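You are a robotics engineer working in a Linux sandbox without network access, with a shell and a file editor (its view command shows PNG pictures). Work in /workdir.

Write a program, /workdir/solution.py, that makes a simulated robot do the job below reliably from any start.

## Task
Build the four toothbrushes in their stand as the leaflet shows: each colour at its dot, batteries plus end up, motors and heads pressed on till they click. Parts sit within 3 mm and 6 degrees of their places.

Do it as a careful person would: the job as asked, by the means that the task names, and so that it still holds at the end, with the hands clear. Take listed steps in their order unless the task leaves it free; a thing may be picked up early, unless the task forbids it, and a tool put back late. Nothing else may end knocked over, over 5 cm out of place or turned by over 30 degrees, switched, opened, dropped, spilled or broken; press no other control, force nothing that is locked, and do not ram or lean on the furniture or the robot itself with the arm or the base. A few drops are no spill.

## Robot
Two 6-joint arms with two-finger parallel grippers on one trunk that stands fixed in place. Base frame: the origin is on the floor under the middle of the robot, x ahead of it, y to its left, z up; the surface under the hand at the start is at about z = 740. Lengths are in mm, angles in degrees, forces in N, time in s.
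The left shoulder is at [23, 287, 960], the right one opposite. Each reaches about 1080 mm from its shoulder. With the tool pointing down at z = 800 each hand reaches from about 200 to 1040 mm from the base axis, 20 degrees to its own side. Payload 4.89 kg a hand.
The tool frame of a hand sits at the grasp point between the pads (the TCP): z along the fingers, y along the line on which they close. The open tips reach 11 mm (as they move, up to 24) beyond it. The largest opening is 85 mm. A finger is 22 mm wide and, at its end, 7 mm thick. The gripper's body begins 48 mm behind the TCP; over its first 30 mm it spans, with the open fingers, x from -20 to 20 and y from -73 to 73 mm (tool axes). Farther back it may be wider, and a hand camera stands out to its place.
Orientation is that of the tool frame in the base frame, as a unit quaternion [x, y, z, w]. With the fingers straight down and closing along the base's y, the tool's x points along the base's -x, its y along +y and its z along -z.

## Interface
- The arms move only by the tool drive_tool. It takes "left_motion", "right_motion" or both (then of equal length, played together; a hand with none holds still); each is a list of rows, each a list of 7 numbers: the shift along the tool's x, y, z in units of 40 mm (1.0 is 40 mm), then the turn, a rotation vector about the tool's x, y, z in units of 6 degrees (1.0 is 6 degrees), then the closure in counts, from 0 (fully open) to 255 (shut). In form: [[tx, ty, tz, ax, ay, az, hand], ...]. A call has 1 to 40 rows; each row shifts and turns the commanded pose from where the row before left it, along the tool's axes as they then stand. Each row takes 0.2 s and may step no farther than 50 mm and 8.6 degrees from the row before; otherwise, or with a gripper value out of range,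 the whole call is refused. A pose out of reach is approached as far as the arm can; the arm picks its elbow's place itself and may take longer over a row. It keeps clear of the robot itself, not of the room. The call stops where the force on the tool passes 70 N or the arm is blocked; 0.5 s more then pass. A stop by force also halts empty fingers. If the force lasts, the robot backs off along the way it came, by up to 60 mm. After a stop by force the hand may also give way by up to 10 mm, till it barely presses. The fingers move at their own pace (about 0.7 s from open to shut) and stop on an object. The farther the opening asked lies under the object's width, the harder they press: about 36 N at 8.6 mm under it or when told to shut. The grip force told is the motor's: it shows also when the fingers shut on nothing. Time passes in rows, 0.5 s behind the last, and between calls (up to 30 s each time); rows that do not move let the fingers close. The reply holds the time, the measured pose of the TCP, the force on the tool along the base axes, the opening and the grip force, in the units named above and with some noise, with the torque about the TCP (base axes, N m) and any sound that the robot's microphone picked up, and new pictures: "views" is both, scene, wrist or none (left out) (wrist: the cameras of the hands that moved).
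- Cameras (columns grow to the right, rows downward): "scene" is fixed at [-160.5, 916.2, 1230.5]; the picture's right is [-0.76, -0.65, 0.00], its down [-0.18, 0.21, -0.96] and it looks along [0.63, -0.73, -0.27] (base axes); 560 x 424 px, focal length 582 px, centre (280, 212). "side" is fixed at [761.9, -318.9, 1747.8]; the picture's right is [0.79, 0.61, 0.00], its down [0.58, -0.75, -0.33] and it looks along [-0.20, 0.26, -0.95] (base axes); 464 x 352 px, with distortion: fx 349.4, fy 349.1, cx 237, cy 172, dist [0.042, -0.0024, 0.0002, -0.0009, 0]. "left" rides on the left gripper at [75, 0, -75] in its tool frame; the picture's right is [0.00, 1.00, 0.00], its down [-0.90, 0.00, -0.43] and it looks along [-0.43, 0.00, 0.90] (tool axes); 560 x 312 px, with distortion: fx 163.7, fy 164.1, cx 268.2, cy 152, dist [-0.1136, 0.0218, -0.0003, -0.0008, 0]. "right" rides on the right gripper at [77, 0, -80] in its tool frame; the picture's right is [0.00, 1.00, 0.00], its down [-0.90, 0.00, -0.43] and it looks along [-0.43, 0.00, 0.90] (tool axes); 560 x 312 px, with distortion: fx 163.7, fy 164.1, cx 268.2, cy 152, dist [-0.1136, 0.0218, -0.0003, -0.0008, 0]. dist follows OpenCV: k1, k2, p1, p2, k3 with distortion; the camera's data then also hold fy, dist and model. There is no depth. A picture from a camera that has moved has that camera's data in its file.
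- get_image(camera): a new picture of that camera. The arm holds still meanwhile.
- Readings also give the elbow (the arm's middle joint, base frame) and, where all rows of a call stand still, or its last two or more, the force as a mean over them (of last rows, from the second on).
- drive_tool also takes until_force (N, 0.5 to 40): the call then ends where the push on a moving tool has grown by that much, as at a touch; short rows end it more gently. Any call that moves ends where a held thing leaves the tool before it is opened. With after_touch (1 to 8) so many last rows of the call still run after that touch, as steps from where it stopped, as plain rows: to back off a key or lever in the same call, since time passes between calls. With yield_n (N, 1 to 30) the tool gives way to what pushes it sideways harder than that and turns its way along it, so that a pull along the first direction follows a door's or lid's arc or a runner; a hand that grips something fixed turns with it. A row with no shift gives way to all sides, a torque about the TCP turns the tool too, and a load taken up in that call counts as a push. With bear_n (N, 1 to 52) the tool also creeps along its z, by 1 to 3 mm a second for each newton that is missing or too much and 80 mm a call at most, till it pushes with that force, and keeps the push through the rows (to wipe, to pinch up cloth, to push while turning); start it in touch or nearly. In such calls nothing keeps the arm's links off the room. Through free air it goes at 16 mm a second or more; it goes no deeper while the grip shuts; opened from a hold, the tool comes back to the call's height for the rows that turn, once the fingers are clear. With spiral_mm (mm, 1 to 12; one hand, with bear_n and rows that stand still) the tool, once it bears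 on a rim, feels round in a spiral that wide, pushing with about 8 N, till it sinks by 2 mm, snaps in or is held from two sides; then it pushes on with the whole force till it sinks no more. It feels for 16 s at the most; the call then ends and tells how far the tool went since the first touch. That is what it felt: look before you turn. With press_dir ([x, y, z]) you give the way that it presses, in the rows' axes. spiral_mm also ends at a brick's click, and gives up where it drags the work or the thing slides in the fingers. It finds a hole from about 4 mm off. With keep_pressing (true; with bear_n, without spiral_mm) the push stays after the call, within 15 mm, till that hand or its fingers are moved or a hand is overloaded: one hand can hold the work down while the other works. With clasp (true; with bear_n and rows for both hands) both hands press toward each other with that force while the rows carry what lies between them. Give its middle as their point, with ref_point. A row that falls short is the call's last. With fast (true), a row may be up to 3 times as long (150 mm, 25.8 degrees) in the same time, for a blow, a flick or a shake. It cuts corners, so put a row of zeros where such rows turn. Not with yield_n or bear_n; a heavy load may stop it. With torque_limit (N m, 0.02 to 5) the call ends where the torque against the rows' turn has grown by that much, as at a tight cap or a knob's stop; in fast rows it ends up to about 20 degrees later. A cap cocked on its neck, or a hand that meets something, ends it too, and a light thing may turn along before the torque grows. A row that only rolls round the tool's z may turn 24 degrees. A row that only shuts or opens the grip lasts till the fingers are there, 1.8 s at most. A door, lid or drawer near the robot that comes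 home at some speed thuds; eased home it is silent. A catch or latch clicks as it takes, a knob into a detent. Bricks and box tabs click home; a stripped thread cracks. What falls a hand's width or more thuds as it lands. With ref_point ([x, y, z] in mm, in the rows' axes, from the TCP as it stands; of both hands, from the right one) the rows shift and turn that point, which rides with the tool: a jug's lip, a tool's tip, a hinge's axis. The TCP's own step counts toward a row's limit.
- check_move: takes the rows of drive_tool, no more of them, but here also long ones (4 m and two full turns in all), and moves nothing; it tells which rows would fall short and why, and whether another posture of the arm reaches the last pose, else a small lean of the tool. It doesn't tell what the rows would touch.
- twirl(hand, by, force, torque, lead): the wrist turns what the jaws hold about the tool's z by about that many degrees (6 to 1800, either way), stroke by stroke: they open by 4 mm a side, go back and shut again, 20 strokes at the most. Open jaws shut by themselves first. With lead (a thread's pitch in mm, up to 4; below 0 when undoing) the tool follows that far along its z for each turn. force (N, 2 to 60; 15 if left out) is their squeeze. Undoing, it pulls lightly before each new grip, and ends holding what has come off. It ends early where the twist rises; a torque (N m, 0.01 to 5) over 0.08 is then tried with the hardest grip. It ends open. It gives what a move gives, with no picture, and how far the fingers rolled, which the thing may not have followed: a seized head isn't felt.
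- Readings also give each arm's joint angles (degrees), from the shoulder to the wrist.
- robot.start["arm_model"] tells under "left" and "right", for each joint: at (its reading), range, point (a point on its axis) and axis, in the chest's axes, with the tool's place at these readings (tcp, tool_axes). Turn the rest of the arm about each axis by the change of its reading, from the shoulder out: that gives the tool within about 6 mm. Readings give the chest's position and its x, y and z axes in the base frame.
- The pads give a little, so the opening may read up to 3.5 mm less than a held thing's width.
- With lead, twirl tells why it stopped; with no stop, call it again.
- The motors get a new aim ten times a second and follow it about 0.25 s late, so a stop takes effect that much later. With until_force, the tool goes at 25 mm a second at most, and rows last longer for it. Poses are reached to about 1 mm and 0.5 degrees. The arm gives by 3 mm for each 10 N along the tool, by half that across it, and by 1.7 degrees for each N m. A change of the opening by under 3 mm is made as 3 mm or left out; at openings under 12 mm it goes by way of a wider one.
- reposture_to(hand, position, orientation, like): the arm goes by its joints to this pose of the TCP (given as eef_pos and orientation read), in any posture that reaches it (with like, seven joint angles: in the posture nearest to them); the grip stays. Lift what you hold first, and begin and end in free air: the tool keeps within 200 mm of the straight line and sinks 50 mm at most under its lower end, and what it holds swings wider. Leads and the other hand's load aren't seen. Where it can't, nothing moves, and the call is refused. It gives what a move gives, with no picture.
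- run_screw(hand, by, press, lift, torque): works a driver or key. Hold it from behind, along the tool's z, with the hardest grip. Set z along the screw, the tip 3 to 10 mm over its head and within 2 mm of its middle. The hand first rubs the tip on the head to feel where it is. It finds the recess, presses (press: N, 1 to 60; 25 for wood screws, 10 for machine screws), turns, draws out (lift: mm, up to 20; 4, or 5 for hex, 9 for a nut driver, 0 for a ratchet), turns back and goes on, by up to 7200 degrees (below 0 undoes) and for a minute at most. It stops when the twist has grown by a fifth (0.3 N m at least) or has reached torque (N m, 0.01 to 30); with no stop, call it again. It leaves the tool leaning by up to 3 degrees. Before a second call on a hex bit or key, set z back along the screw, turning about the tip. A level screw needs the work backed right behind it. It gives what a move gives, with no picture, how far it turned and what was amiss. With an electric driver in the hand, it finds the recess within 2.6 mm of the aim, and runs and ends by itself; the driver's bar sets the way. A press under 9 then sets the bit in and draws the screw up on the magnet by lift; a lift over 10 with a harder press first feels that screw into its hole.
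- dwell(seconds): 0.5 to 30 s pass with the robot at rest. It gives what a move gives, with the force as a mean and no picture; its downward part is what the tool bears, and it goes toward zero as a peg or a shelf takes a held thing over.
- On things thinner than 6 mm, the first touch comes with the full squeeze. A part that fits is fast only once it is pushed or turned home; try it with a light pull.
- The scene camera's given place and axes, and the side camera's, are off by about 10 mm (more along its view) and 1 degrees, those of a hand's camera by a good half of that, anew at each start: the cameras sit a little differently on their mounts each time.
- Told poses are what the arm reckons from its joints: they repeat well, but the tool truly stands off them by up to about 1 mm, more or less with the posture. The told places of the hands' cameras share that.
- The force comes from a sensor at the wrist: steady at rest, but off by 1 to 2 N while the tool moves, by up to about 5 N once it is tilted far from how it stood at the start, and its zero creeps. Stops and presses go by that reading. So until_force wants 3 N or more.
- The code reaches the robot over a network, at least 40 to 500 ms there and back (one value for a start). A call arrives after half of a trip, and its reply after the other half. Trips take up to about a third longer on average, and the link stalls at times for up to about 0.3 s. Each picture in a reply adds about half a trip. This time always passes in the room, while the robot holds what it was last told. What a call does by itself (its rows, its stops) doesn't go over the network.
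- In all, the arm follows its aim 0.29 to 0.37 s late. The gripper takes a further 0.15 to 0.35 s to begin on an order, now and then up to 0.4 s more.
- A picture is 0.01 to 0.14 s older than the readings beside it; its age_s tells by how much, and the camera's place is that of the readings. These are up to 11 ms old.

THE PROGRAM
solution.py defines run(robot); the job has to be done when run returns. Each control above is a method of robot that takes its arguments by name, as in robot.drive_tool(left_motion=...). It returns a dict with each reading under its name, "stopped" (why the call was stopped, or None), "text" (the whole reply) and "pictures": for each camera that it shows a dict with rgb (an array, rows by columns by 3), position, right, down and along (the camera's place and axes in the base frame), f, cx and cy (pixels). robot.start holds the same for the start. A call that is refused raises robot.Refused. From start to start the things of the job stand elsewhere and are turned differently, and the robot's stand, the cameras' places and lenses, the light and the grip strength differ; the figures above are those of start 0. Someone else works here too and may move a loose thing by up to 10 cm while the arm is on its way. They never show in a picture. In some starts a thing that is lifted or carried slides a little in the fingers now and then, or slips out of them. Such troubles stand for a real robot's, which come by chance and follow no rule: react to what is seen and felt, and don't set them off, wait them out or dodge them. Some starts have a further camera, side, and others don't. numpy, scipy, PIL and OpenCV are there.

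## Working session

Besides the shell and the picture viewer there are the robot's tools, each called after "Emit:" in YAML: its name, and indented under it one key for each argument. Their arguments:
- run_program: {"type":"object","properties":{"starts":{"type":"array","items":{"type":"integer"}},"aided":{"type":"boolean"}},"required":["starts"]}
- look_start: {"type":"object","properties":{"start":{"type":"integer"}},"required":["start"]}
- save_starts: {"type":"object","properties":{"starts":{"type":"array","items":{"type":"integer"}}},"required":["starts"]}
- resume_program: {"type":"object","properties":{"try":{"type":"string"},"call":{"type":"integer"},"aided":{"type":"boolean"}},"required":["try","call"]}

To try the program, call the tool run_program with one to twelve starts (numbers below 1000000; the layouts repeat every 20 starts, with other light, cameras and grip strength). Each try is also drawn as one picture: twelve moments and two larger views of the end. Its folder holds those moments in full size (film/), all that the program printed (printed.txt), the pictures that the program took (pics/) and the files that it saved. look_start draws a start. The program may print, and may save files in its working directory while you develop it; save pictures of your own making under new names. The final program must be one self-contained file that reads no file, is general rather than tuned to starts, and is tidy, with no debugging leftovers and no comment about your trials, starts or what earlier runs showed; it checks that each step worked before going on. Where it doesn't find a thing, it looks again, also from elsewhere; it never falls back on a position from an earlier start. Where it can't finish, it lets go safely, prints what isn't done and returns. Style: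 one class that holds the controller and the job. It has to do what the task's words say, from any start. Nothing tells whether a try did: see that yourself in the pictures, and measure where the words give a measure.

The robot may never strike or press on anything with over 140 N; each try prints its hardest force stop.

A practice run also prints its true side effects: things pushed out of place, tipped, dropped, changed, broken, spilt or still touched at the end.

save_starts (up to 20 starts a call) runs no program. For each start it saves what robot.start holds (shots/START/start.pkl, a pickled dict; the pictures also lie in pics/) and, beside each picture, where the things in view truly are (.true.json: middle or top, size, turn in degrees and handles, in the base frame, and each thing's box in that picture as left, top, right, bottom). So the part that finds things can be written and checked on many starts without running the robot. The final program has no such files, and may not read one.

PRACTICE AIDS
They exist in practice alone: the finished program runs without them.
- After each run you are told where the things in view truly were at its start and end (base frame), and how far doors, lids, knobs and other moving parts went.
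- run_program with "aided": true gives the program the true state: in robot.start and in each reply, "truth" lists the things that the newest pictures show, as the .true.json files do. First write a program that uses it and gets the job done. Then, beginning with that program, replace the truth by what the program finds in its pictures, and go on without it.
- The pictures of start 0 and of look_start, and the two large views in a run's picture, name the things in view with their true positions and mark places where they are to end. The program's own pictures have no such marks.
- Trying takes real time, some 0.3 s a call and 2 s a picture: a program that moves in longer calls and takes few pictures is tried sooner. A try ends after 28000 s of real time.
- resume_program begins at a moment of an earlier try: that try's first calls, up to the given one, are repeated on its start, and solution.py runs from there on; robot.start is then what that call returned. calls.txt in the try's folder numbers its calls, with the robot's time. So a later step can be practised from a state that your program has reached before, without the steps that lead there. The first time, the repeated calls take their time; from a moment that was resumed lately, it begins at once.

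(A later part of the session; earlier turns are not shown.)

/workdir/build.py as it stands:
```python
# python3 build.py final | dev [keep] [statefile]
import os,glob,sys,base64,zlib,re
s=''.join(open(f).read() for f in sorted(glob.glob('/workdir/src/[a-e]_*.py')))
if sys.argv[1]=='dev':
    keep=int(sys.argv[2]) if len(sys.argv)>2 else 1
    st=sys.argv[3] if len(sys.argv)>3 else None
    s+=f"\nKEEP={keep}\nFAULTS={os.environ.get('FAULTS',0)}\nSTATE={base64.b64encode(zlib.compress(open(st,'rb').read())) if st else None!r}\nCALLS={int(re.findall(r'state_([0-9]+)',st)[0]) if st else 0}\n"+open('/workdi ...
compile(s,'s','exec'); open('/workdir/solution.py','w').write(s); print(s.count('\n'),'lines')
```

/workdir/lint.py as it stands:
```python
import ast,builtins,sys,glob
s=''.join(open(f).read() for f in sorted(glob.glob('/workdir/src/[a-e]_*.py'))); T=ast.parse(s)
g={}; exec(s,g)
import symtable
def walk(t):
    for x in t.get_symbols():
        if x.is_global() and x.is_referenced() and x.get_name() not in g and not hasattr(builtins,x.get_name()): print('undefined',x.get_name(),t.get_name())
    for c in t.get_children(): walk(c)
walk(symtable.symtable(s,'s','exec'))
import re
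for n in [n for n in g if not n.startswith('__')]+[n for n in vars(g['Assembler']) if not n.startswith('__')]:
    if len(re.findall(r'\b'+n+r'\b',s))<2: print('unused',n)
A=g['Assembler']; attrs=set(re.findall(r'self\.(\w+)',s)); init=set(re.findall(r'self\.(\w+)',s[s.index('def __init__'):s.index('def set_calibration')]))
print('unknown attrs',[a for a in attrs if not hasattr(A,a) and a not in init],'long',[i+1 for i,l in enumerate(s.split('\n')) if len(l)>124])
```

```bash
cd /workdir && python3 build.py dev 2 && python3 lint.py; wc -l src/*.py
```

```text
1974 lines
undefined y top
undefined hole top
undefined k top
undefined kind top
unknown attrs [] long []
  163 src/a_geom.py
  112 src/b_cam.py
  300 src/c_solids.py
  487 src/d_find.py
  775 src/e_job.py
 1837 total
```

```bash
cd /workdir && sed -n 1,520p src/e_job.py
```

```text
# ---------------------------------------------------------------- the controller and the job

class Assembler:
    """Drives the two arms, one at a time, and builds the toothbrushes.

    A part is known by a key: its kind and the colour of its brush. A setback raises RuntimeError;
    the part is then looked at anew and taken on from there.
    """

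    def __init__(self, robot):
        self.robot, self.readings = robot, dict(robot.start)
        self.rng = np.random.default_rng(0)
        self.hands = [Record(name=name, side=side, opening=OPEN, load=None, parked=False, rays=None, masks={})
                      for name, side in zip(HANDS, (1, -1))]
        for hand in self.hands:
            hand.aim = self.told(hand)
            hand.model = make_arm(robot.start['arm_model'][hand.name], np.array(robot.start['chest position']))
            self.set_calibration(hand, np.r_[np.zeros(6), 660, 0, TABLE_IN_BASE - TABLE[4], 0])
        self.leaflet, self.holes = None, {}
        self.parts, self.last_seen, self.done, self.effort = {}, {}, set(), Counter()
        self.phantoms, self.taken_spots, self.failed_grasps = [], [], []
        self.fitting, self.whim = None, 0.0

    # ------------------------------------------------------------ moving

    def set_calibration(self, hand, calibration):
        hand.calibration = calibration
        hand.arm = Record(**{**vars(hand.model), 'base': to_bench(calibration, hand.model.base, np.eye(3))[0]})

    def told(self, hand):
        return (np.array(self.readings[f'{hand.name}_eef_pos'], float),
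                Rotation.from_quat(self.readings[f'{hand.name}_orientation']).as_matrix())

    def pose(self, hand):
        return to_bench(hand.calibration, *self.told(hand))

    def aim(self, hand):
        return to_bench(hand.calibration, *hand.aim)

    def held(self, hand):
        return moved(hand.load, *self.pose(hand))

    def width(self, hand):
        return self.readings[f'{hand.name}_grip_width']

    def send(self, hand, steps, **options):
        """One call of rows, given without the closure. Returns why it was stopped."""
        closure = round(np.interp(hand.opening, *OPENINGS))
        rows = [[float(value) for value in step] + [closure] for step in steps]
        try:
            reply = self.robot.drive_tool(**{f'{hand.name}_motion': rows}, **options)
        except self.robot.Refused as refusal:
            raise RuntimeError(f'a move was refused: {refusal}')
        self.readings.update(reply)
        if self.fitting and any(sound in str(reply.get('heard')) for sound in ('snap', 'click')):
            self.done.add(self.fitting)
        if hand.load and abs(self.width(hand) - hand.width) > 2:
            hand.aim, hand.width = self.told(hand), self.width(hand)
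            raise RuntimeError(f'the {hand.load.kind} has slipped')
        return reply['stopped']

    def drive(self, hand, poses, **options):
        """Pass through poses that lie a row apart. Returns whether the move ended at a touch."""
        for first in range(0, len(poses), 40):
            start, steps = hand.aim, []
            for pose in poses[first:first + 40]:
                place, axes = to_base(hand.calibration, *pose)
                steps.append(np.r_[(place - hand.aim[0]) @ hand.aim[1] / 40, turn_between(hand.aim[1], axes) / 6])
                hand.aim = place, axes
            stopped = self.send(hand, steps, **options)
            if stopped and 'as much as was asked' in stopped:
                way = unit(hand.aim[0] - start[0])
                hand.aim = start[0] + (self.told(hand)[0] - start[0]) @ way * way, hand.aim[1]
                return True
            if stopped:
                hand.aim = self.told(hand)
                raise RuntimeError(f'the {hand.name} arm was {stopped}')
        return False

    def slide(self, hand, place, axes=None, step=40.0, **options):
        start = self.aim(hand)
        return self.drive(hand, rows_between(start, (place, start[1] if axes is None else axes), step), **options)

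    def on_aim(self, hand):
        """Whether a free hand stands where it was sent; if not, the aim is taken from where it stands."""
        place, axes = self.told(hand)
        if np.linalg.norm(place - hand.aim[0]) < 2 and np.linalg.norm(turn_between(axes, hand.aim[1])) < 1.2:
            return True
        hand.aim = place, axes
        return False

    def grip(self, hand, opening):
        hand.opening = opening
        self.send(hand, np.zeros((1, 6)))

    def bear(self, hand, force, rows=5, **options):
        self.send(hand, np.zeros((rows, 6)), bear_n=force, **options)
        hand.aim = self.told(hand)

    def rise(self, hand, height):
        """Draw the hand upwards, in the plane of its fingers."""
        place, axes = self.aim(hand)
        self.slide(hand, place + height * way_out(axes), step=15)
        self.on_aim(hand)

    def skyline(self, points, loaded):
        """The heights that a travelling hand keeps above."""
        heights = ground(points, 'wide') + CARRY if loaded else np.full(len(points), float(FLOOR))
        for part in self.parts.values():
            spine = along(part, np.linspace(0, SHAPES[part.kind].length, 3))
            top = spine[:, 2].max() + (CARRY if loaded else 10)
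            if top > heights.min():
                near = cdist(points[:, :2], spine[:, :2]).min(1) < 32
                heights[near] = np.maximum(heights[near], top)
        if self.leaflet is not None:
            foot, axes = leaflet_frame(self.leaflet)
            depth, across = (points - foot) @ heading(self.leaflet[2]) + 25, (points - foot) @ axes[:, 1]
            sheet = foot[2] + np.minimum(depth / np.tan(np.radians(LEAFLET_LEAN)), LEAFLET_HEIGHT * axes[2, 2] + 20)
            heights = np.where(np.abs(across) < LEAFLET_WIDTH / 2 + 25, np.maximum(heights, sheet), heights)
        return heights

    def hover(self, hand, place, axes, load=None):
        """The lowest place at or over this one at which the hand may travel; None out of reach."""
        points = np.vstack([gripper_points(24, 14), gripper_points(85, 14)] + ([skin(load)] if load else []))
        points = place + points @ axes.T
        for _ in range(2):
            place = place + max((self.skyline(points, bool(load)) - points[:, 2]).max(), 0) * UP
            stance = posture(hand.arm, place, axes[:, 2])
            if stance is None or abs(spin_of(stance, axes)) > hand.arm.spin:
                return None
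            points = (stance.balls[:, None] + stance.radius * np.vstack([np.eye(3), -np.eye(3)])).reshape(-1, 3)
        return place

    def route(self, hand, stations):
        """Poses that lead through stations over everything in the way, or None. The wrist never wraps round."""
        stances = [posture(hand.arm, place, axes[:, 2]) for place, axes in stations]
        if not all(stances):
            return None
        spins = [np.clip(spin_of(stance, axes), 1 - hand.arm.spin, hand.arm.spin - 1)
                 for stance, (_, axes) in zip(stances, stations)]
        poses, stride = [], 30 if hand.load else 80
        for (start, first), (end, last), spin, to_spin in zip(stations, stations[1:], spins, spins[1:]):
            degrees = np.hypot(angle_between(first[:, 2], last[:, 2]), to_spin - spin)
            for t in np.linspace(0, 1, int(np.linalg.norm(end - start) / stride + degrees / 7.5) + 3):
                place, fingers = start + t * (end - start), swing(first[:, 2], last[:, 2], t) @ first[:, 2]
                stance = posture(hand.arm, place, fingers)
                axes = stance and tool_axes(fingers, turn(fingers, spin + t * (to_spin - spin)) @ stance.across)
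                place = stance and self.hover(hand, place, axes, hand.load)
                if place is None:
                    return None
                poses.append((place, axes))
        heights = ndimage.maximum_filter1d([place[2] for place, _ in poses], 3)
        heights = np.minimum(np.maximum.accumulate(heights), np.maximum.accumulate(heights[::-1])[::-1])
        return [(np.r_[place[:2], height], axes) for (place, axes), height in zip(poses, heights)]

    def travel(self, hand, place, axes, opening=None):
        """Go up, across and down to the lowest safe place over a pose, once the other hand is out of the way."""
        for other in self.hands:
            if other is not hand and not other.parked:
                self.park(other)
        hand.parked = False
        self.cruise(hand, place, axes, opening)

    def cruise(self, hand, place, axes, opening):
        for _ in range(3):
            start, end = self.aim(hand), (self.hover(hand, place, axes, hand.load), axes)
            if end[0] is None:
                break
            front = [(np.array([-110, np.clip(p[1], -250, 250), 80]), attitude()) for p, _ in (start, end)]
            routes = (self.route(hand, [start, *via, end]) for via in ([], front[1:], front[:1], front))
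            poses = next(filter(None, routes), None)
            if poses is None:
                break
            if poses[0][0][2] > start[0][2] + 5:
                self.slide(hand, poses[0][0])
            hand.opening = hand.opening if opening is None else opening
            poses = [self.aim(hand), *poses[1:], end, end]
            self.drive(hand, [row for a, b in zip(poses, poses[1:]) for row in rows_between(a, b, 48)])
            if self.on_aim(hand):
                return
        raise RuntimeError(f'the {hand.name} arm finds no way there')

    def park(self, hand):
        self.cruise(hand, *to_bench(hand.calibration, np.multiply(PARKING, (1, hand.side, 1)), attitude()), None)
        hand.parked = True

    # ------------------------------------------------------------ looking

    def shoot(self, hand):
        view = make_view(self.robot.get_image(camera=hand.name)['pictures'][hand.name])
        view.hand, view.tool, view.opening = hand, self.told(hand), round(self.width(hand))
        return view

    def read(self, view):
        hand = view.hand
        place_view(view, hand.calibration)
        if hand.rays is None:
            hand.rays = pixel_rays(view)
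        if view.opening not in hand.masks:
            hand.masks[view.opening] = gripper_mask(view, *to_bench(hand.calibration, *view.tool), view.opening)
        read_view(view, hand.rays, hand.masks[view.opening], hand.grey, self.leaflet)
        return view

    def calibrate(self, hand):
        """Find the stand, and work out from its dots how the hand's camera sits on its mount."""
        for place in LOOKOUTS:
            self.travel(hand, *to_bench(hand.calibration, np.multiply(place, (1, hand.side, 1)), attitude()), OPEN)
            dots = find_dots(self.shoot(hand))
            if dots is None:
                continue
            self.set_calibration(hand, np.r_[np.zeros(6), dots.mean(0) - DOTS.mean(0), 0])
            views, sightings = [], []
            for yaw, pitch, roll, distance in DOT_LOOKS:
                axes = attitude(hand.side * yaw, pitch, hand.side * roll)
                place = DOTS.mean(0) - axes @ (CAMERA + distance * np.array([-0.26, 0, 0.97]))
                place[2] = max(place[2], 125)
                if self.hover(hand, place, axes) is not None:
                    self.travel(hand, place, axes)
                    views.append(self.shoot(hand))
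                    dots = find_dots(views[-1])
                    pixels = [] if dots is None else [dot_centre(views[-1], dot) for dot in dots]
                    sightings += [(views[-1], k, pixel) for k, pixel in enumerate(pixels) if pixel is not None]
            if len(sightings) >= 12:
                calibration, miss = adjust(sightings, hand.calibration)
                if miss < 0.5:
                    self.set_calibration(hand, calibration)
                    return views
        raise RuntimeError('the stand is not to be seen')

    def sweep(self, hand, scatter):
        """Pictures of a hand's half of the table."""
        views = []
        for x, y, yaw in SURVEY + scatter * self.rng.uniform(-1, 1, (len(SURVEY), 3)):
            axes = attitude(hand.side * yaw)
            place = np.array([x, hand.side * y, 225]) - axes @ CAMERA
            if self.hover(hand, place, axes) is not None:
                self.travel(hand, place, axes, OPEN)
                views.append(self.shoot(hand))
        return views

    def get_bearings(self):
        """Calibrate both hands, and find the leaflet, the colours of the dots and the parts."""
        close, wide = [], []
        for hand in self.hands:
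            near, far = self.calibrate(hand), self.sweep(hand, 0)
            for view in near + far:
                place_view(view, hand.calibration)
            self.set_calibration(hand, adjust(dot_sightings(near + far), hand.calibration)[0])
            hand.grey = board_colour(near)
            close, wide = close + near, wide + far
        self.leaflet = find_leaflet([self.read(view) for view in wide if view.p[0] > 40 and abs(view.p[1]) < 300],
                                    self.rng)[0]
        self.holes = dict(zip(dot_colours([self.read(view) for view in close]), HOLES))
        self.pick_out(list(product(SEARCH_ORDER, COLOURS)), [self.read(view) for view in wide], AREA)

    def around(self, key):
        return [part for other, part in self.parts.items() if other != key]

    def loose(self):
        return [key for key, part in self.parts.items() if key not in self.done and not mounted(part)]

    def pick_out(self, keys, views, area):
        """Look for these parts in an area of the views."""
        views = behind(views, self.around(None))
        for key in sorted(keys, key=lambda key: SEARCH_ORDER.index(key[0])):
            colour = 'black' if key[0] == 'battery' else key[1]
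            part = find_part(key[0], colour, views, area, self.leaflet, self.rng)
            if not part and key[0] in MARKS and self.ready(key):
                part = find_mounted(*key, self.seat(key), views)
            if part:
                self.parts[key], views = part, behind(views, [part])
                self.last_seen.pop(key, None)

    def lose(self, key, place):
        self.parts.pop(key, None)
        self.last_seen[key] = place

    def review(self, views, centre, skip=None):
        """Check the loose parts round a place against new views, and find those again that have gone."""
        gone = []
        for key in self.loose():
            part = self.parts[key]
            if key != skip and np.linalg.norm(middle(part) - centre) < 180:
                masked = behind(views, self.around(key))
                if likeness(part, masked, 0.45) is not None:
                    fitted = refine(part, masked)
                    if is_there(fitted, masked):
                        self.parts[key] = fitted
                    elif not is_there(part, masked):
                        self.lose(key, middle(part))
                        gone.append(key)
        self.pick_out(gone, views, square(centre, 200))

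    def look(self, hand, points, earlier, key=None, wanted=None, height=0):
        """A slanting picture of points, from a side that earlier views lack, or from the side that is wanted."""
        centre, now = points.mean(0), self.aim(hand)
        near = [part for part in self.around(key) if np.linalg.norm(middle(part) - centre) < 170]
        options = []
        for yaw, back in product(range(0, 360, 15), (0, 45, 100)):
            axes = attitude(yaw, -30 + height / 4)
            place = self.hover(hand, np.r_[centre[:2], FLOOR + height] - back * heading(yaw), axes)
            if place is not None:
                eye = place + axes @ CAMERA
                apart = min([abs(wrap(azimuth(view.p - centre) - yaw - 180)) for view in earlier], default=180)
                merit = 7 * unit(eye - centre) @ wanted if np.any(wanted) else min(apart / 75, len(earlier))
                merit += 2 * in_sight(eye, points, near) + self.whim * self.rng.normal()
                merit -= np.linalg.norm(eye - centre) / 150 + np.linalg.norm(turn_between(now[1], axes)) / 500
                options.append((merit, place, axes))
        if not options:
            raise RuntimeError(f'the {hand.name} arm cannot look there')
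        self.travel(hand, *max(options, key=lambda option: option[0])[1:], OPEN)
        return self.read(self.shoot(hand))

    def nearest_hand(self, *places):
        """The hand that has to stretch least for all of these places."""
        return min(self.hands, key=lambda hand: max(np.linalg.norm(place - hand.arm.base) for place in places)
                   + 100 * self.whim * self.rng.normal() + 40 * hand.parked)

    def search_near(self, key):
        """Look round the place where a part was last."""
        centre = np.r_[self.last_seen.pop(key)[:2], 15]
        hand, views = self.nearest_hand(centre), []
        for _ in range(3):
            views.append(self.look(hand, centre[None], views, height=50))
        self.review(views, centre)
        self.pick_out([key], views, square(centre, 200))
        if key[0] == 'battery' and key not in self.parts and self.ready(key) and self.battery_inside(key):
            self.done.add(key)

    def battery_inside(self, key):
        """Whether a look down its barrel shows the bright end of a battery."""
        end = np.r_[self.seat(key)[:2], BATTERY_END]
        hand = self.nearest_hand(end)
        self.travel(hand, end + 130 * UP - attitude() @ CAMERA, attitude(), OPEN)
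        return brightness(self.read(self.shoot(hand)), end + 3 * heading(np.arange(0, 360, 45))) > -1.3

    def search_all(self, key):
        """Look over the whole table for all loose parts, passing over what has only looked like one before."""
        self.effort[key] += 4
        hands = sorted(self.hands, key=lambda hand: hand.parked)
        views = [self.read(view) for hand in hands for view in self.sweep(hand, 25)]
        for other in self.loose():
            del self.parts[other]
        missing = [other for other in product(KINDS, COLOURS) if other not in self.done and other not in self.parts]
        self.pick_out(sorted(missing, key=lambda other: other != key), behind(views, self.phantoms), AREA)
        self.last_seen, self.phantoms = {}, self.phantoms if key in self.parts else []

    def examine(self, key, hand):
        """Look closely at a part, till its pose, a barrel's open end, a motor's button or the bristles are known."""
        part, views, found = self.parts[key], [], None
        most = 3 if key[0] == 'barrel' else 6
        wanted = side_to_see(part, views)
        while len(views) < (most if found else 3) and (not found or wanted is not None):
            height = 40 if part.base[2] > 110 else 0
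            views.append(self.look(hand, along(part, np.linspace(5, 60, 5)), views, key, wanted, height))
            found = len(views) > 1 and locate(part, behind(views, self.around(key)), self.rng, key not in self.loose())
            part = self.parts[key] = found or part
            wanted = side_to_see(part, views) if found else None
        if not found:
            self.lose(key, middle(part))
            self.done.discard(key)
            self.phantoms.append(part)
            raise RuntimeError(f'the {key[1]} {key[0]} is not where it was')
        self.review(views, middle(part), key)

    # ------------------------------------------------------------ planning

    def obstacles(self, key):
        return np.vstack([skin(part) for part in self.around(key)] + [FAR])

    def clearance(self, hand, place, axes, openings, obstacles, load=None):
        """The least gap between the hand or its arm and anything else; -inf out of reach."""
        stance = posture(hand.arm, place, axes[:, 2])
        if stance is None or abs(spin_of(stance, axes)) > hand.arm.spin:
            return -np.inf
        near = (obstacles[np.linalg.norm(obstacles - place, axis=1) < 230] - place) @ axes
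        gaps = [(stance.balls[:, 2] - ground(stance.balls, 'wide')).min() - stance.radius - 25,
                leaflet_gap(self.leaflet, stance.balls).min() - stance.radius - 15,
                cdist(stance.balls, obstacles[::5]).min() - stance.radius - 15]
        for opening in openings:
            shell = gripper_points(round(opening), 8)
            points = place + shell @ axes.T
            room = np.minimum(points[:, 2] - ground(points, 'close') + 1.5, leaflet_gap(self.leaflet, points) - 2)
            gaps.append((room + 0.05 * np.minimum(shell[:, 2], 0)).min())
            if min(gaps) < -2:
                return min(gaps)
            gaps.append((gripper_gap(near, opening) + 0.03 * np.minimum(near[:, 2], 0)).min(initial=99))
        over = place + APPROACH * way_out(axes)
        reached = posture(hand.arm, over, axes[:, 2]) and all(self.hover(hand, start, axes, load) is not None
                                                              for start in (place, over))
        return min(gaps) if reached else -np.inf

    def choose(self, key, grasps, onward, best):
        """A better plan than the best so far, among grasps that onward(hand, load) has a goal for."""
        part, obstacles = self.parts[key], self.obstacles(key)
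        options = [(merit - 0.6 * hand.parked - cost + self.whim * self.rng.normal(), hand, place, axes, margin)
                   for merit, place, axes in grasps for hand in self.hands for margin, cost in ((16, 0), (7, 0.5))]
        for merit, hand, place, axes, margin in sorted(options, key=lambda option: -option[0]):
            if merit <= best.merit:
                break
            width = grip_width(relative(part, place, axes))
            opening = min(width + margin, OPEN)
            gap = self.clearance(hand, place, axes, (opening, width), obstacles)
            if gap > -1.5:
                merit -= self.strain(hand, place, axes, gap) + 1.5 * self.failures(hand, place, axes)
                goal = merit > best.merit and onward(hand, in_grip(part, place, axes))
                if goal and merit - goal.cost > best.merit:
                    best = Record(merit=merit - goal.cost, hand=hand, place=place, axes=axes, opening=opening, goal=goal)
        return best

    def strain(self, hand, place, axes, gap):
        """What speaks against a pose: a narrow gap, a stretched arm, a twisted wrist."""
        stance = posture(hand.arm, place, axes[:, 2])
        narrow = 0.12 * max(7 - gap, 0) + 0.8 * max(2.5 - gap, 0)
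        return narrow + 8 * max(stance.stretch - 0.9, 0) + (spin_of(stance, axes) / 200) ** 2

    def failures(self, hand, place, axes):
        """How often a grasp like this one has failed."""
        return sum(plan.hand is hand and np.linalg.norm(plan.place - place) < 15
                   and np.linalg.norm(turn_between(plan.axes, axes)) < 9 for plan in self.failed_grasps)

    def ready(self, key):
        """Whether the earlier steps of a part's brush are done."""
        return all((kind, key[1]) in self.done for kind in list(KINDS)[:list(KINDS).index(key[0])])

    def seat(self, key):
        """Where a part's foot is to end: in its hole, or in line with the part under it."""
        kind, colour = key
        under = self.parts.get(('motor' if kind == 'head' else 'barrel', colour))
        spot = self.holes[colour] if kind == 'barrel' else along(under, SHAPES[under.kind].length)
        return np.r_[spot[:2], KINDS[kind].seat]

    def seating(self, key, hand, load, obstacles):
        """How a hand can put its load into its place, with the button or the bristles to the front."""
        yaws, seat = (0, -30, 30, -60, 60, -90, 90), self.seat(key)
        if load.facing is not None:
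            yaws = [azimuth(FRONT) - azimuth(upright_pose(load, seat, 0)[1] @ load.facing)]
        goals = []
        for yaw in yaws:
            pose = upright_pose(load, seat, yaw)
            gap = self.clearance(hand, *pose, [KINDS[load.kind].width + 8], obstacles, load)
            if gap > 1:
                goals.append(Record(spot=None, yaw=yaw, cost=self.strain(hand, *pose, gap)))
                if gap > 7:
                    break
        return min(goals, key=lambda goal: goal.cost, default=None)

    def landings(self, key, near):
        """Flat spots that both arms reach: first the roomy and near ones that keep off the board's front edge."""
        grid = plane_grid(np.arange(-150, 90, 20), np.arange(-300, 301, 20), 0).reshape(-1, 3).astype(float)
        grid = grid[ground(grid[:, None] + 25 * heading(np.arange(0, 360, 45)), 'close').any(1) == 0]
        things = np.vstack([self.obstacles(key)[::7], *self.last_seen.values(), *self.taken_spots])
        room = cdist(grid[:, :2], things[:, :2]).min(1)
        cost = np.linalg.norm(grid - [-100, 0, 0], axis=1) / 100 + np.linalg.norm(grid - near, axis=1) / 200
        cost += np.maximum(90 - room, 0) / 20 + np.maximum(-110 - grid[:, 0], 0) / 30
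        cost += self.whim * self.rng.normal(size=len(grid))
        return [spot for spot, space in zip(grid[np.argsort(cost)], room[np.argsort(cost)]) if space > 35]

    def setting_down(self, hand, load, upright, spots, obstacles):
        """How a hand can stand its load on one of the spots, or lay it there so that it can be stood up next."""
        rest, opening = upright_pose if upright else lying_pose, min(grip_width(load) + 12, OPEN)
        place, axes = rest(load, np.zeros(3), 0)
        if axes[2, 2] > -0.35 or (place + gripper_points(round(opening), 8) @ axes.T)[:, 2].min() < 1:
            return None
        yaws = sorted(range(-150, 181, 30), key=abs)
        if upright and load.facing is not None:
            yaws.sort(key=lambda yaw: angle_between(rest(load, place, yaw)[1] @ load.facing, FRONT))
        for (rank, spot), yaw in product(enumerate(spots[:30]), yaws):
            pose = rest(load, spot, yaw)
            gap = self.clearance(hand, *pose, [opening], obstacles, load)
            if gap > 2.4 and cdist(skin(moved(load, *pose))[::3], obstacles[::3]).min() > 15:
                if upright or self.can_erect(moved(load, *pose), obstacles):
                    return Record(upright=upright, spot=spot, yaw=yaw, cost=rank / 30)
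        return None

    def can_erect(self, part, obstacles):
        """Whether a lying part can be taken in the way that suits standing it up best."""
        grasps = [grasp for grasp in side_grasps(part, ERECTING[:1]) if grasp[0] == 0]
        return any(self.clearance(hand, place, axes, [KINDS[part.kind].width + 16], obstacles) > 2.4
                   for _, place, axes in grasps for hand in self.hands)

    def plan_fitting(self, key):
        """How to take a standing part from the top and bring it into its place."""
        others = np.vstack([skin(part) for (_, colour), part in self.parts.items() if colour != key[1]] + [FAR])
        return self.choose(key, top_grasps(self.parts[key]), lambda hand, load: self.seating(key, hand, load, others),
                           NO_PLAN)

    def plan(self, key, fit):
        """The next move of a part: into its place if it is to be fitted, else stood up, else laid elsewhere."""
        part, obstacles, plan = self.parts[key], self.obstacles(key), NO_PLAN
        if fit and tilt(part) < 1 and (part.facing is not None or part.kind not in MARKS):
            plan = self.plan_fitting(key)
            if plan.goal:
                return plan
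        spots = self.landings(key, middle(part))
        erecting = [*(top_grasps(part) if tilt(part) < 50 else []), *side_grasps(part, ERECTING)]
        laying = [(merit - 2.5, place, axes) for merit, place, axes in side_grasps(part, LAYING)]
        laying += [(merit - 4.5, place, axes) for merit, place, axes in end_grasps(part) if axes[2, 2] < -0.9]
        for grasps, upright in ((erecting, True), (laying, False)):
            plan = self.choose(key, grasps, lambda hand, load: self.setting_down(hand, load, upright, spots, obstacles),
                               plan)
        return plan

    # ------------------------------------------------------------ handling

    def take(self, key, plan):
        """Close the fingers on a part, after a last look from just over it."""
        hand, part, out = plan.hand, self.parts[key], way_out(plan.axes)
        self.failed_grasps.append(plan)
        self.travel(hand, plan.place + APPROACH * out, plan.axes, plan.opening)
        if self.slide(hand, plan.place + APPROACH * out, step=5, until_force=5):
            raise RuntimeError('something is in the way of the fingers')
        if not mounted(part) and has_moved(part, behind([self.read(self.shoot(hand))], self.around(key))):
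            raise RuntimeError(f'the {key[1]} {key[0]} has moved')
        bias = self.aim(hand)[0] - self.pose(hand)[0]
        if self.slide(hand, plan.place + 0.7 * bias, step=4, until_force=4):
            if (self.pose(hand)[0] - plan.place) @ out > 2:
                raise RuntimeError('something is in the way of the fingers')
```

```bash
cd /workdir && sed -n 520,780p src/e_job.py
```

```text
                raise RuntimeError('something is in the way of the fingers')
        self.grip(hand, 0)
        load = in_grip(part, *self.pose(hand))
        if abs(self.width(hand) - grip_width(load)) > (4 if by_ends(load) else 2.6):
            self.grip(hand, plan.opening)
            raise RuntimeError(f'the fingers missed the {key[1]} {key[0]}')
        self.failed_grasps.pop()
        hand.key, hand.width, hand.load, hand.docked = key, self.width(hand), load, mounted(part)
        del self.parts[key]

    def let_go(self, hand, margin):
        """Open the fingers by a margin and draw them clear of the part."""
        self.parts[hand.key], width, hand.load = self.held(hand), grip_width(hand.load), None
        self.grip(hand, min(width + margin, OPEN))
        self.rise(hand, APPROACH)

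    def put_down(self, hand, goal):
        """Set the load down on the board, by touch. One that has slid in the fingers touches early."""
        place, axes = (upright_pose if goal.upright else lying_pose)(hand.load, goal.spot, goal.yaw)
        self.travel(hand, place, axes)
        if not self.slide(hand, place + 8 * UP, step=5, until_force=4):
            self.slide(hand, place - 8 * UP, step=1.6, until_force=3)
        if self.pose(hand)[0][2] > place[2] + 38:
            self.taken_spots.append(goal.spot)
            raise RuntimeError('the spot is not free')
        self.let_go(hand, 12)

    def steer(self, hand, foot, yaw):
        """Bring the load's foot to a point, making up for how the arm has stood off its aim. Tells of a touch."""
        bias = moved(hand.load, *self.aim(hand)).base - self.held(hand).base
        return self.slide(hand, *upright_pose(hand.load, foot + bias * [0.85, 0.85, 0], yaw), step=5, until_force=6)

    def enter_hole(self, hand, mouth, yaw):
        """Lower the load into its hole, feeling for that in a spiral where it meets the rim."""
        if any(self.steer(hand, mouth + height * UP, yaw) for height in (22, 15, 9, 4)):
            raise RuntimeError(f'the {hand.load.kind} touches too early')
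        self.slide(hand, self.aim(hand)[0] - 10 * UP, step=1.4, until_force=4)
        if self.held(hand).base[2] > mouth[2] - 3:
            self.bear(hand, 7, 3, spiral_mm=4)
            self.bear(hand, 3)
            self.slide(hand, *upright_pose(hand.load, self.held(hand).base, yaw))
        if self.held(hand).base[2] > mouth[2] - 3 and hand.key not in self.done:
            raise RuntimeError(f'the {hand.load.kind} does not go in')

    def check_head(self, hand):
        """Look how a head sits in the fingers. A slide is allowed for; one that has swung aside has to be taken anew."""
        slid = slide_of(self.held(hand), self.read(self.shoot(hand)))
        if slid < -8:
            raise RuntimeError('the head has swung aside in the fingers')
        if slid > 4:
            hand.load.base = along(hand.load, -slid)

    def enter_shaft(self, hand, mouth, yaw):
        """Lower a head over its shaft, trying round about where it meets the tip.

        A head that has slid in the fingers rubs on the shaft early, which feels the same: a look tells them apart.
        """
        self.check_head(hand)
        heights = (22, 15, 9, 4)
        for offset in [*np.zeros((2, 3)), *2 * heading(yaw + np.array([0, 180, 60, 240, 120, 300]))]:
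            if not any(self.steer(hand, mouth + offset + height * UP, yaw) for height in heights):
                self.slide(hand, self.aim(hand)[0] - 11 * UP, step=1.4, until_force=4)
            if self.held(hand).base[2] > mouth[2] - 4:
                self.check_head(hand)
            if self.held(hand).base[2] <= mouth[2] - 4:
                return
            self.rise(hand, 9)
            heights = (6, 4)
        raise RuntimeError('the head does not go on')

    def press(self, hand, key, lowest):
        """Press harder and harder till a part clicks home, or till the hand sinks under a height."""
        for force in (10, 17, 24, 31, 38, 45, 52, 52):
            if key in self.done or self.pose(hand)[0][2] < lowest:
                break
            self.bear(hand, force)
        self.bear(hand, 3)

    def insert(self, hand, goal):
        """Put the load into its place: a barrel down to the floor, a battery to where it drops, the others pressed."""
        key, seat = hand.key, self.seat(hand.key)
        self.fitting = key if key[0] in MARKS else None
        mouth = np.r_[seat[:2], KINDS[key[0]].mouth]
        self.travel(hand, *upright_pose(hand.load, mouth + 30 * UP, goal.yaw))
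        (self.enter_shaft if key[0] == 'head' else self.enter_hole)(hand, mouth, goal.yaw)
        depth = self.held(hand).base[2] - seat[2]
        if key[0] in MARKS:
            hand.docked = True
            self.press(hand, key, self.pose(hand)[0][2] - depth - 3.5)
        else:
            self.slide(hand, self.aim(hand)[0] - (depth + 4 * (key[0] == 'barrel')) * UP, step=2.5, until_force=6)
            if self.held(hand).base[2] > seat[2] + 2:
                self.bear(hand, 15, 10)
                self.bear(hand, 3)
            if self.held(hand).base[2] > seat[2] + 6:
                raise RuntimeError(f'the {key[0]} does not go home')
            self.done.add(key)
        self.let_go(hand, 8)
        if key[0] == 'battery':
            del self.parts[key]
        else:
            self.parts[key].base[2] = seat[2]

    def turn_to_front(self, key):
        """Turn a motor where it sits, till its button faces the front."""
        plan = self.plan_fitting(key)
        if plan.goal is None:
            raise RuntimeError(f'the {key[1]} motor cannot be turned')
        hand = plan.hand
        self.take(key, plan)
        self.slide(hand, *upright_pose(hand.load, self.held(hand).base, plan.goal.yaw))
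        self.let_go(hand, 8)

    def press_from_top(self, key, hand):
        """Press a part that sits in its place home with the tips of the shut fingers."""
        reach = SHAPES[key[0]].length + finger_reach(0)
        place, home = along(self.parts[key], reach) + [0, 3 * (key[0] == 'motor'), 0], KINDS[key[0]].seat + reach
        self.travel(hand, place + 15 * UP, attitude(), 0)
        self.grip(hand, 0)
        self.fitting = key
        if self.slide(hand, np.r_[place[:2], home - 7], step=2.5, until_force=4):
            self.press(hand, key, home - 6)
            if home - 5 < self.pose(hand)[0][2] < home:
                self.done.add(key)
        self.rise(hand, 25)
        if key not in self.done:
            raise RuntimeError(f'the {key[1]} {key[0]} does not click')

    def unload(self, hand, anywhere):
        """Set down what a hand still holds after a setback: on a free spot, or else right under the hand."""
        self.grip(hand, 0)
        if self.width(hand) < 2.5:
            self.lose(hand.key, middle(self.held(hand)))
            hand.load = None
        elif hand.docked or hand.key in self.done:
            self.let_go(hand, 8)
        elif anywhere:
            self.slide(hand, self.aim(hand)[0] - (self.held(hand).base[2] + 40) * UP, step=4, until_force=4)
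            self.let_go(hand, 12)
        else:
            self.rise(hand, 40)
            spots, obstacles = self.landings(None, self.pose(hand)[0]), self.obstacles(None)
            goals = (self.setting_down(hand, hand.load, upright, spots, obstacles) for upright in (True, False))
            goal = next(filter(None, goals), None)
            if goal:
                self.put_down(hand, goal)

    def recover(self):
        """After a setback: leave both hands empty and clear of the work."""
        for hand, attempt in product(self.hands, range(6)):
            try:
                if hand.load:
                    self.unload(hand, attempt > 3)
                elif self.pose(hand)[0][2] < FLOOR:
                    self.rise(hand, 40)
            except RuntimeError as setback:
                print(f'Setback: {setback}.')
        if any(hand.load for hand in self.hands):
            raise RuntimeError('a part cannot be set down')

    # ------------------------------------------------------------ the job

    def settle(self, key, hand):
        """Check a part that sits in its place; turn a motor to the front, and press home what has not clicked."""
        for turns_left in (2, 1, 0):
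            self.examine(key, hand)
            facing = self.parts[key].facing
            if not turns_left or facing is None or angle_between(facing, FRONT) < 2.2:
                break
            self.turn_to_front(key)
        if key not in self.done:
            self.press_from_top(key, hand)
            self.examine(key, hand)

    def move(self, key, fit):
        """Examine a part and make its next move. Returns whether there was one."""
        part = self.parts[key]
        hand = self.nearest_hand(middle(part), *([self.seat(key)] if fit and tilt(part) < 10 else []))
        if mounted(part):
            self.settle(key, hand)
            return True
        self.examine(key, hand)
        plan = self.plan(key, fit)
        if plan.goal and plan.hand is not hand:
            self.examine(key, plan.hand)
            plan = self.plan(key, fit)
        if plan.goal is None:
            return False
        self.take(key, plan)
        self.rise(plan.hand, 25)
        if plan.goal.spot is None:
            self.insert(plan.hand, plan.goal)
            self.settle(('barrel', key[1]) if key[0] == 'battery' else key, plan.hand)
        else:
            self.put_down(plan.hand, plan.goal)
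        return True

    def advance(self, key, crowded):
        """Bring a part one move nearer to its place; where it is crowded in, move a neighbour aside."""
        for lost in list(self.last_seen):
            if lost in self.last_seen:
                self.search_near(lost)
        if key in self.done:
            return
        if key not in self.parts:
            self.search_all(key)
        if key not in self.parts:
            raise RuntimeError(f'the {key[1]} {key[0]} is not to be found')
        if self.move(key, True):
            return
        gaps = {other: cdist(skin(self.parts[other]), skin(self.parts[key])).min()
                for other in self.loose() if other != key}
        neighbours = [other for other in sorted(gaps, key=gaps.get) if gaps[other] < 70]
        if not (crowded and any(self.move(other, False) for other in neighbours if other in self.parts)):
            raise RuntimeError(f'the {key[1]} {key[0]} cannot be taken as it lies')

    def ease(self, key):
        if key not in self.parts:
            return -13
        return 0 if tilt(self.parts[key]) < 1 else self.plan(key, True).merit

    def do_step(self, kind):
        """Fit the parts of one kind. A part that meets a setback waits for the others."""
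        setbacks, key, failed = Counter(), None, False
        while True:
            left = [key for key in product([kind], COLOURS)
                    if key not in self.done and self.ready(key) and self.effort[key] < PATIENCE]
            if not left:
                return
            if failed or key not in left or key not in self.parts or tilt(self.parts[key]) > 1:
                key = max(left, key=lambda key: self.ease(key) - 2 * setbacks[key])
            self.effort[key] += 1
            self.whim = 0.15 * min(max(setbacks[key] - 1, 0), 3)
            try:
                self.advance(key, setbacks[key] > 1)
                failed = False
            except RuntimeError as setback:
                print(f'Setback: {setback}.')
                setbacks[key], failed = setbacks[key] + 1, True
                self.recover()

    def run(self):
        try:
            self.get_bearings()
            for kind in 2 * list(KINDS):
                self.do_step(kind)
            for hand in self.hands:
                self.park(hand)
        except RuntimeError as setback:
            print(f'Stopped: {setback}.')
        missing = [f'{colour} {kind}' for kind, colour in product(KINDS, COLOURS) if (kind, colour) not in self.done]
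        print(f'Not fitted: {", ".join(missing)}.' if missing else 'All four toothbrushes are built.')


def run(robot):
    Assembler(robot).run()
```

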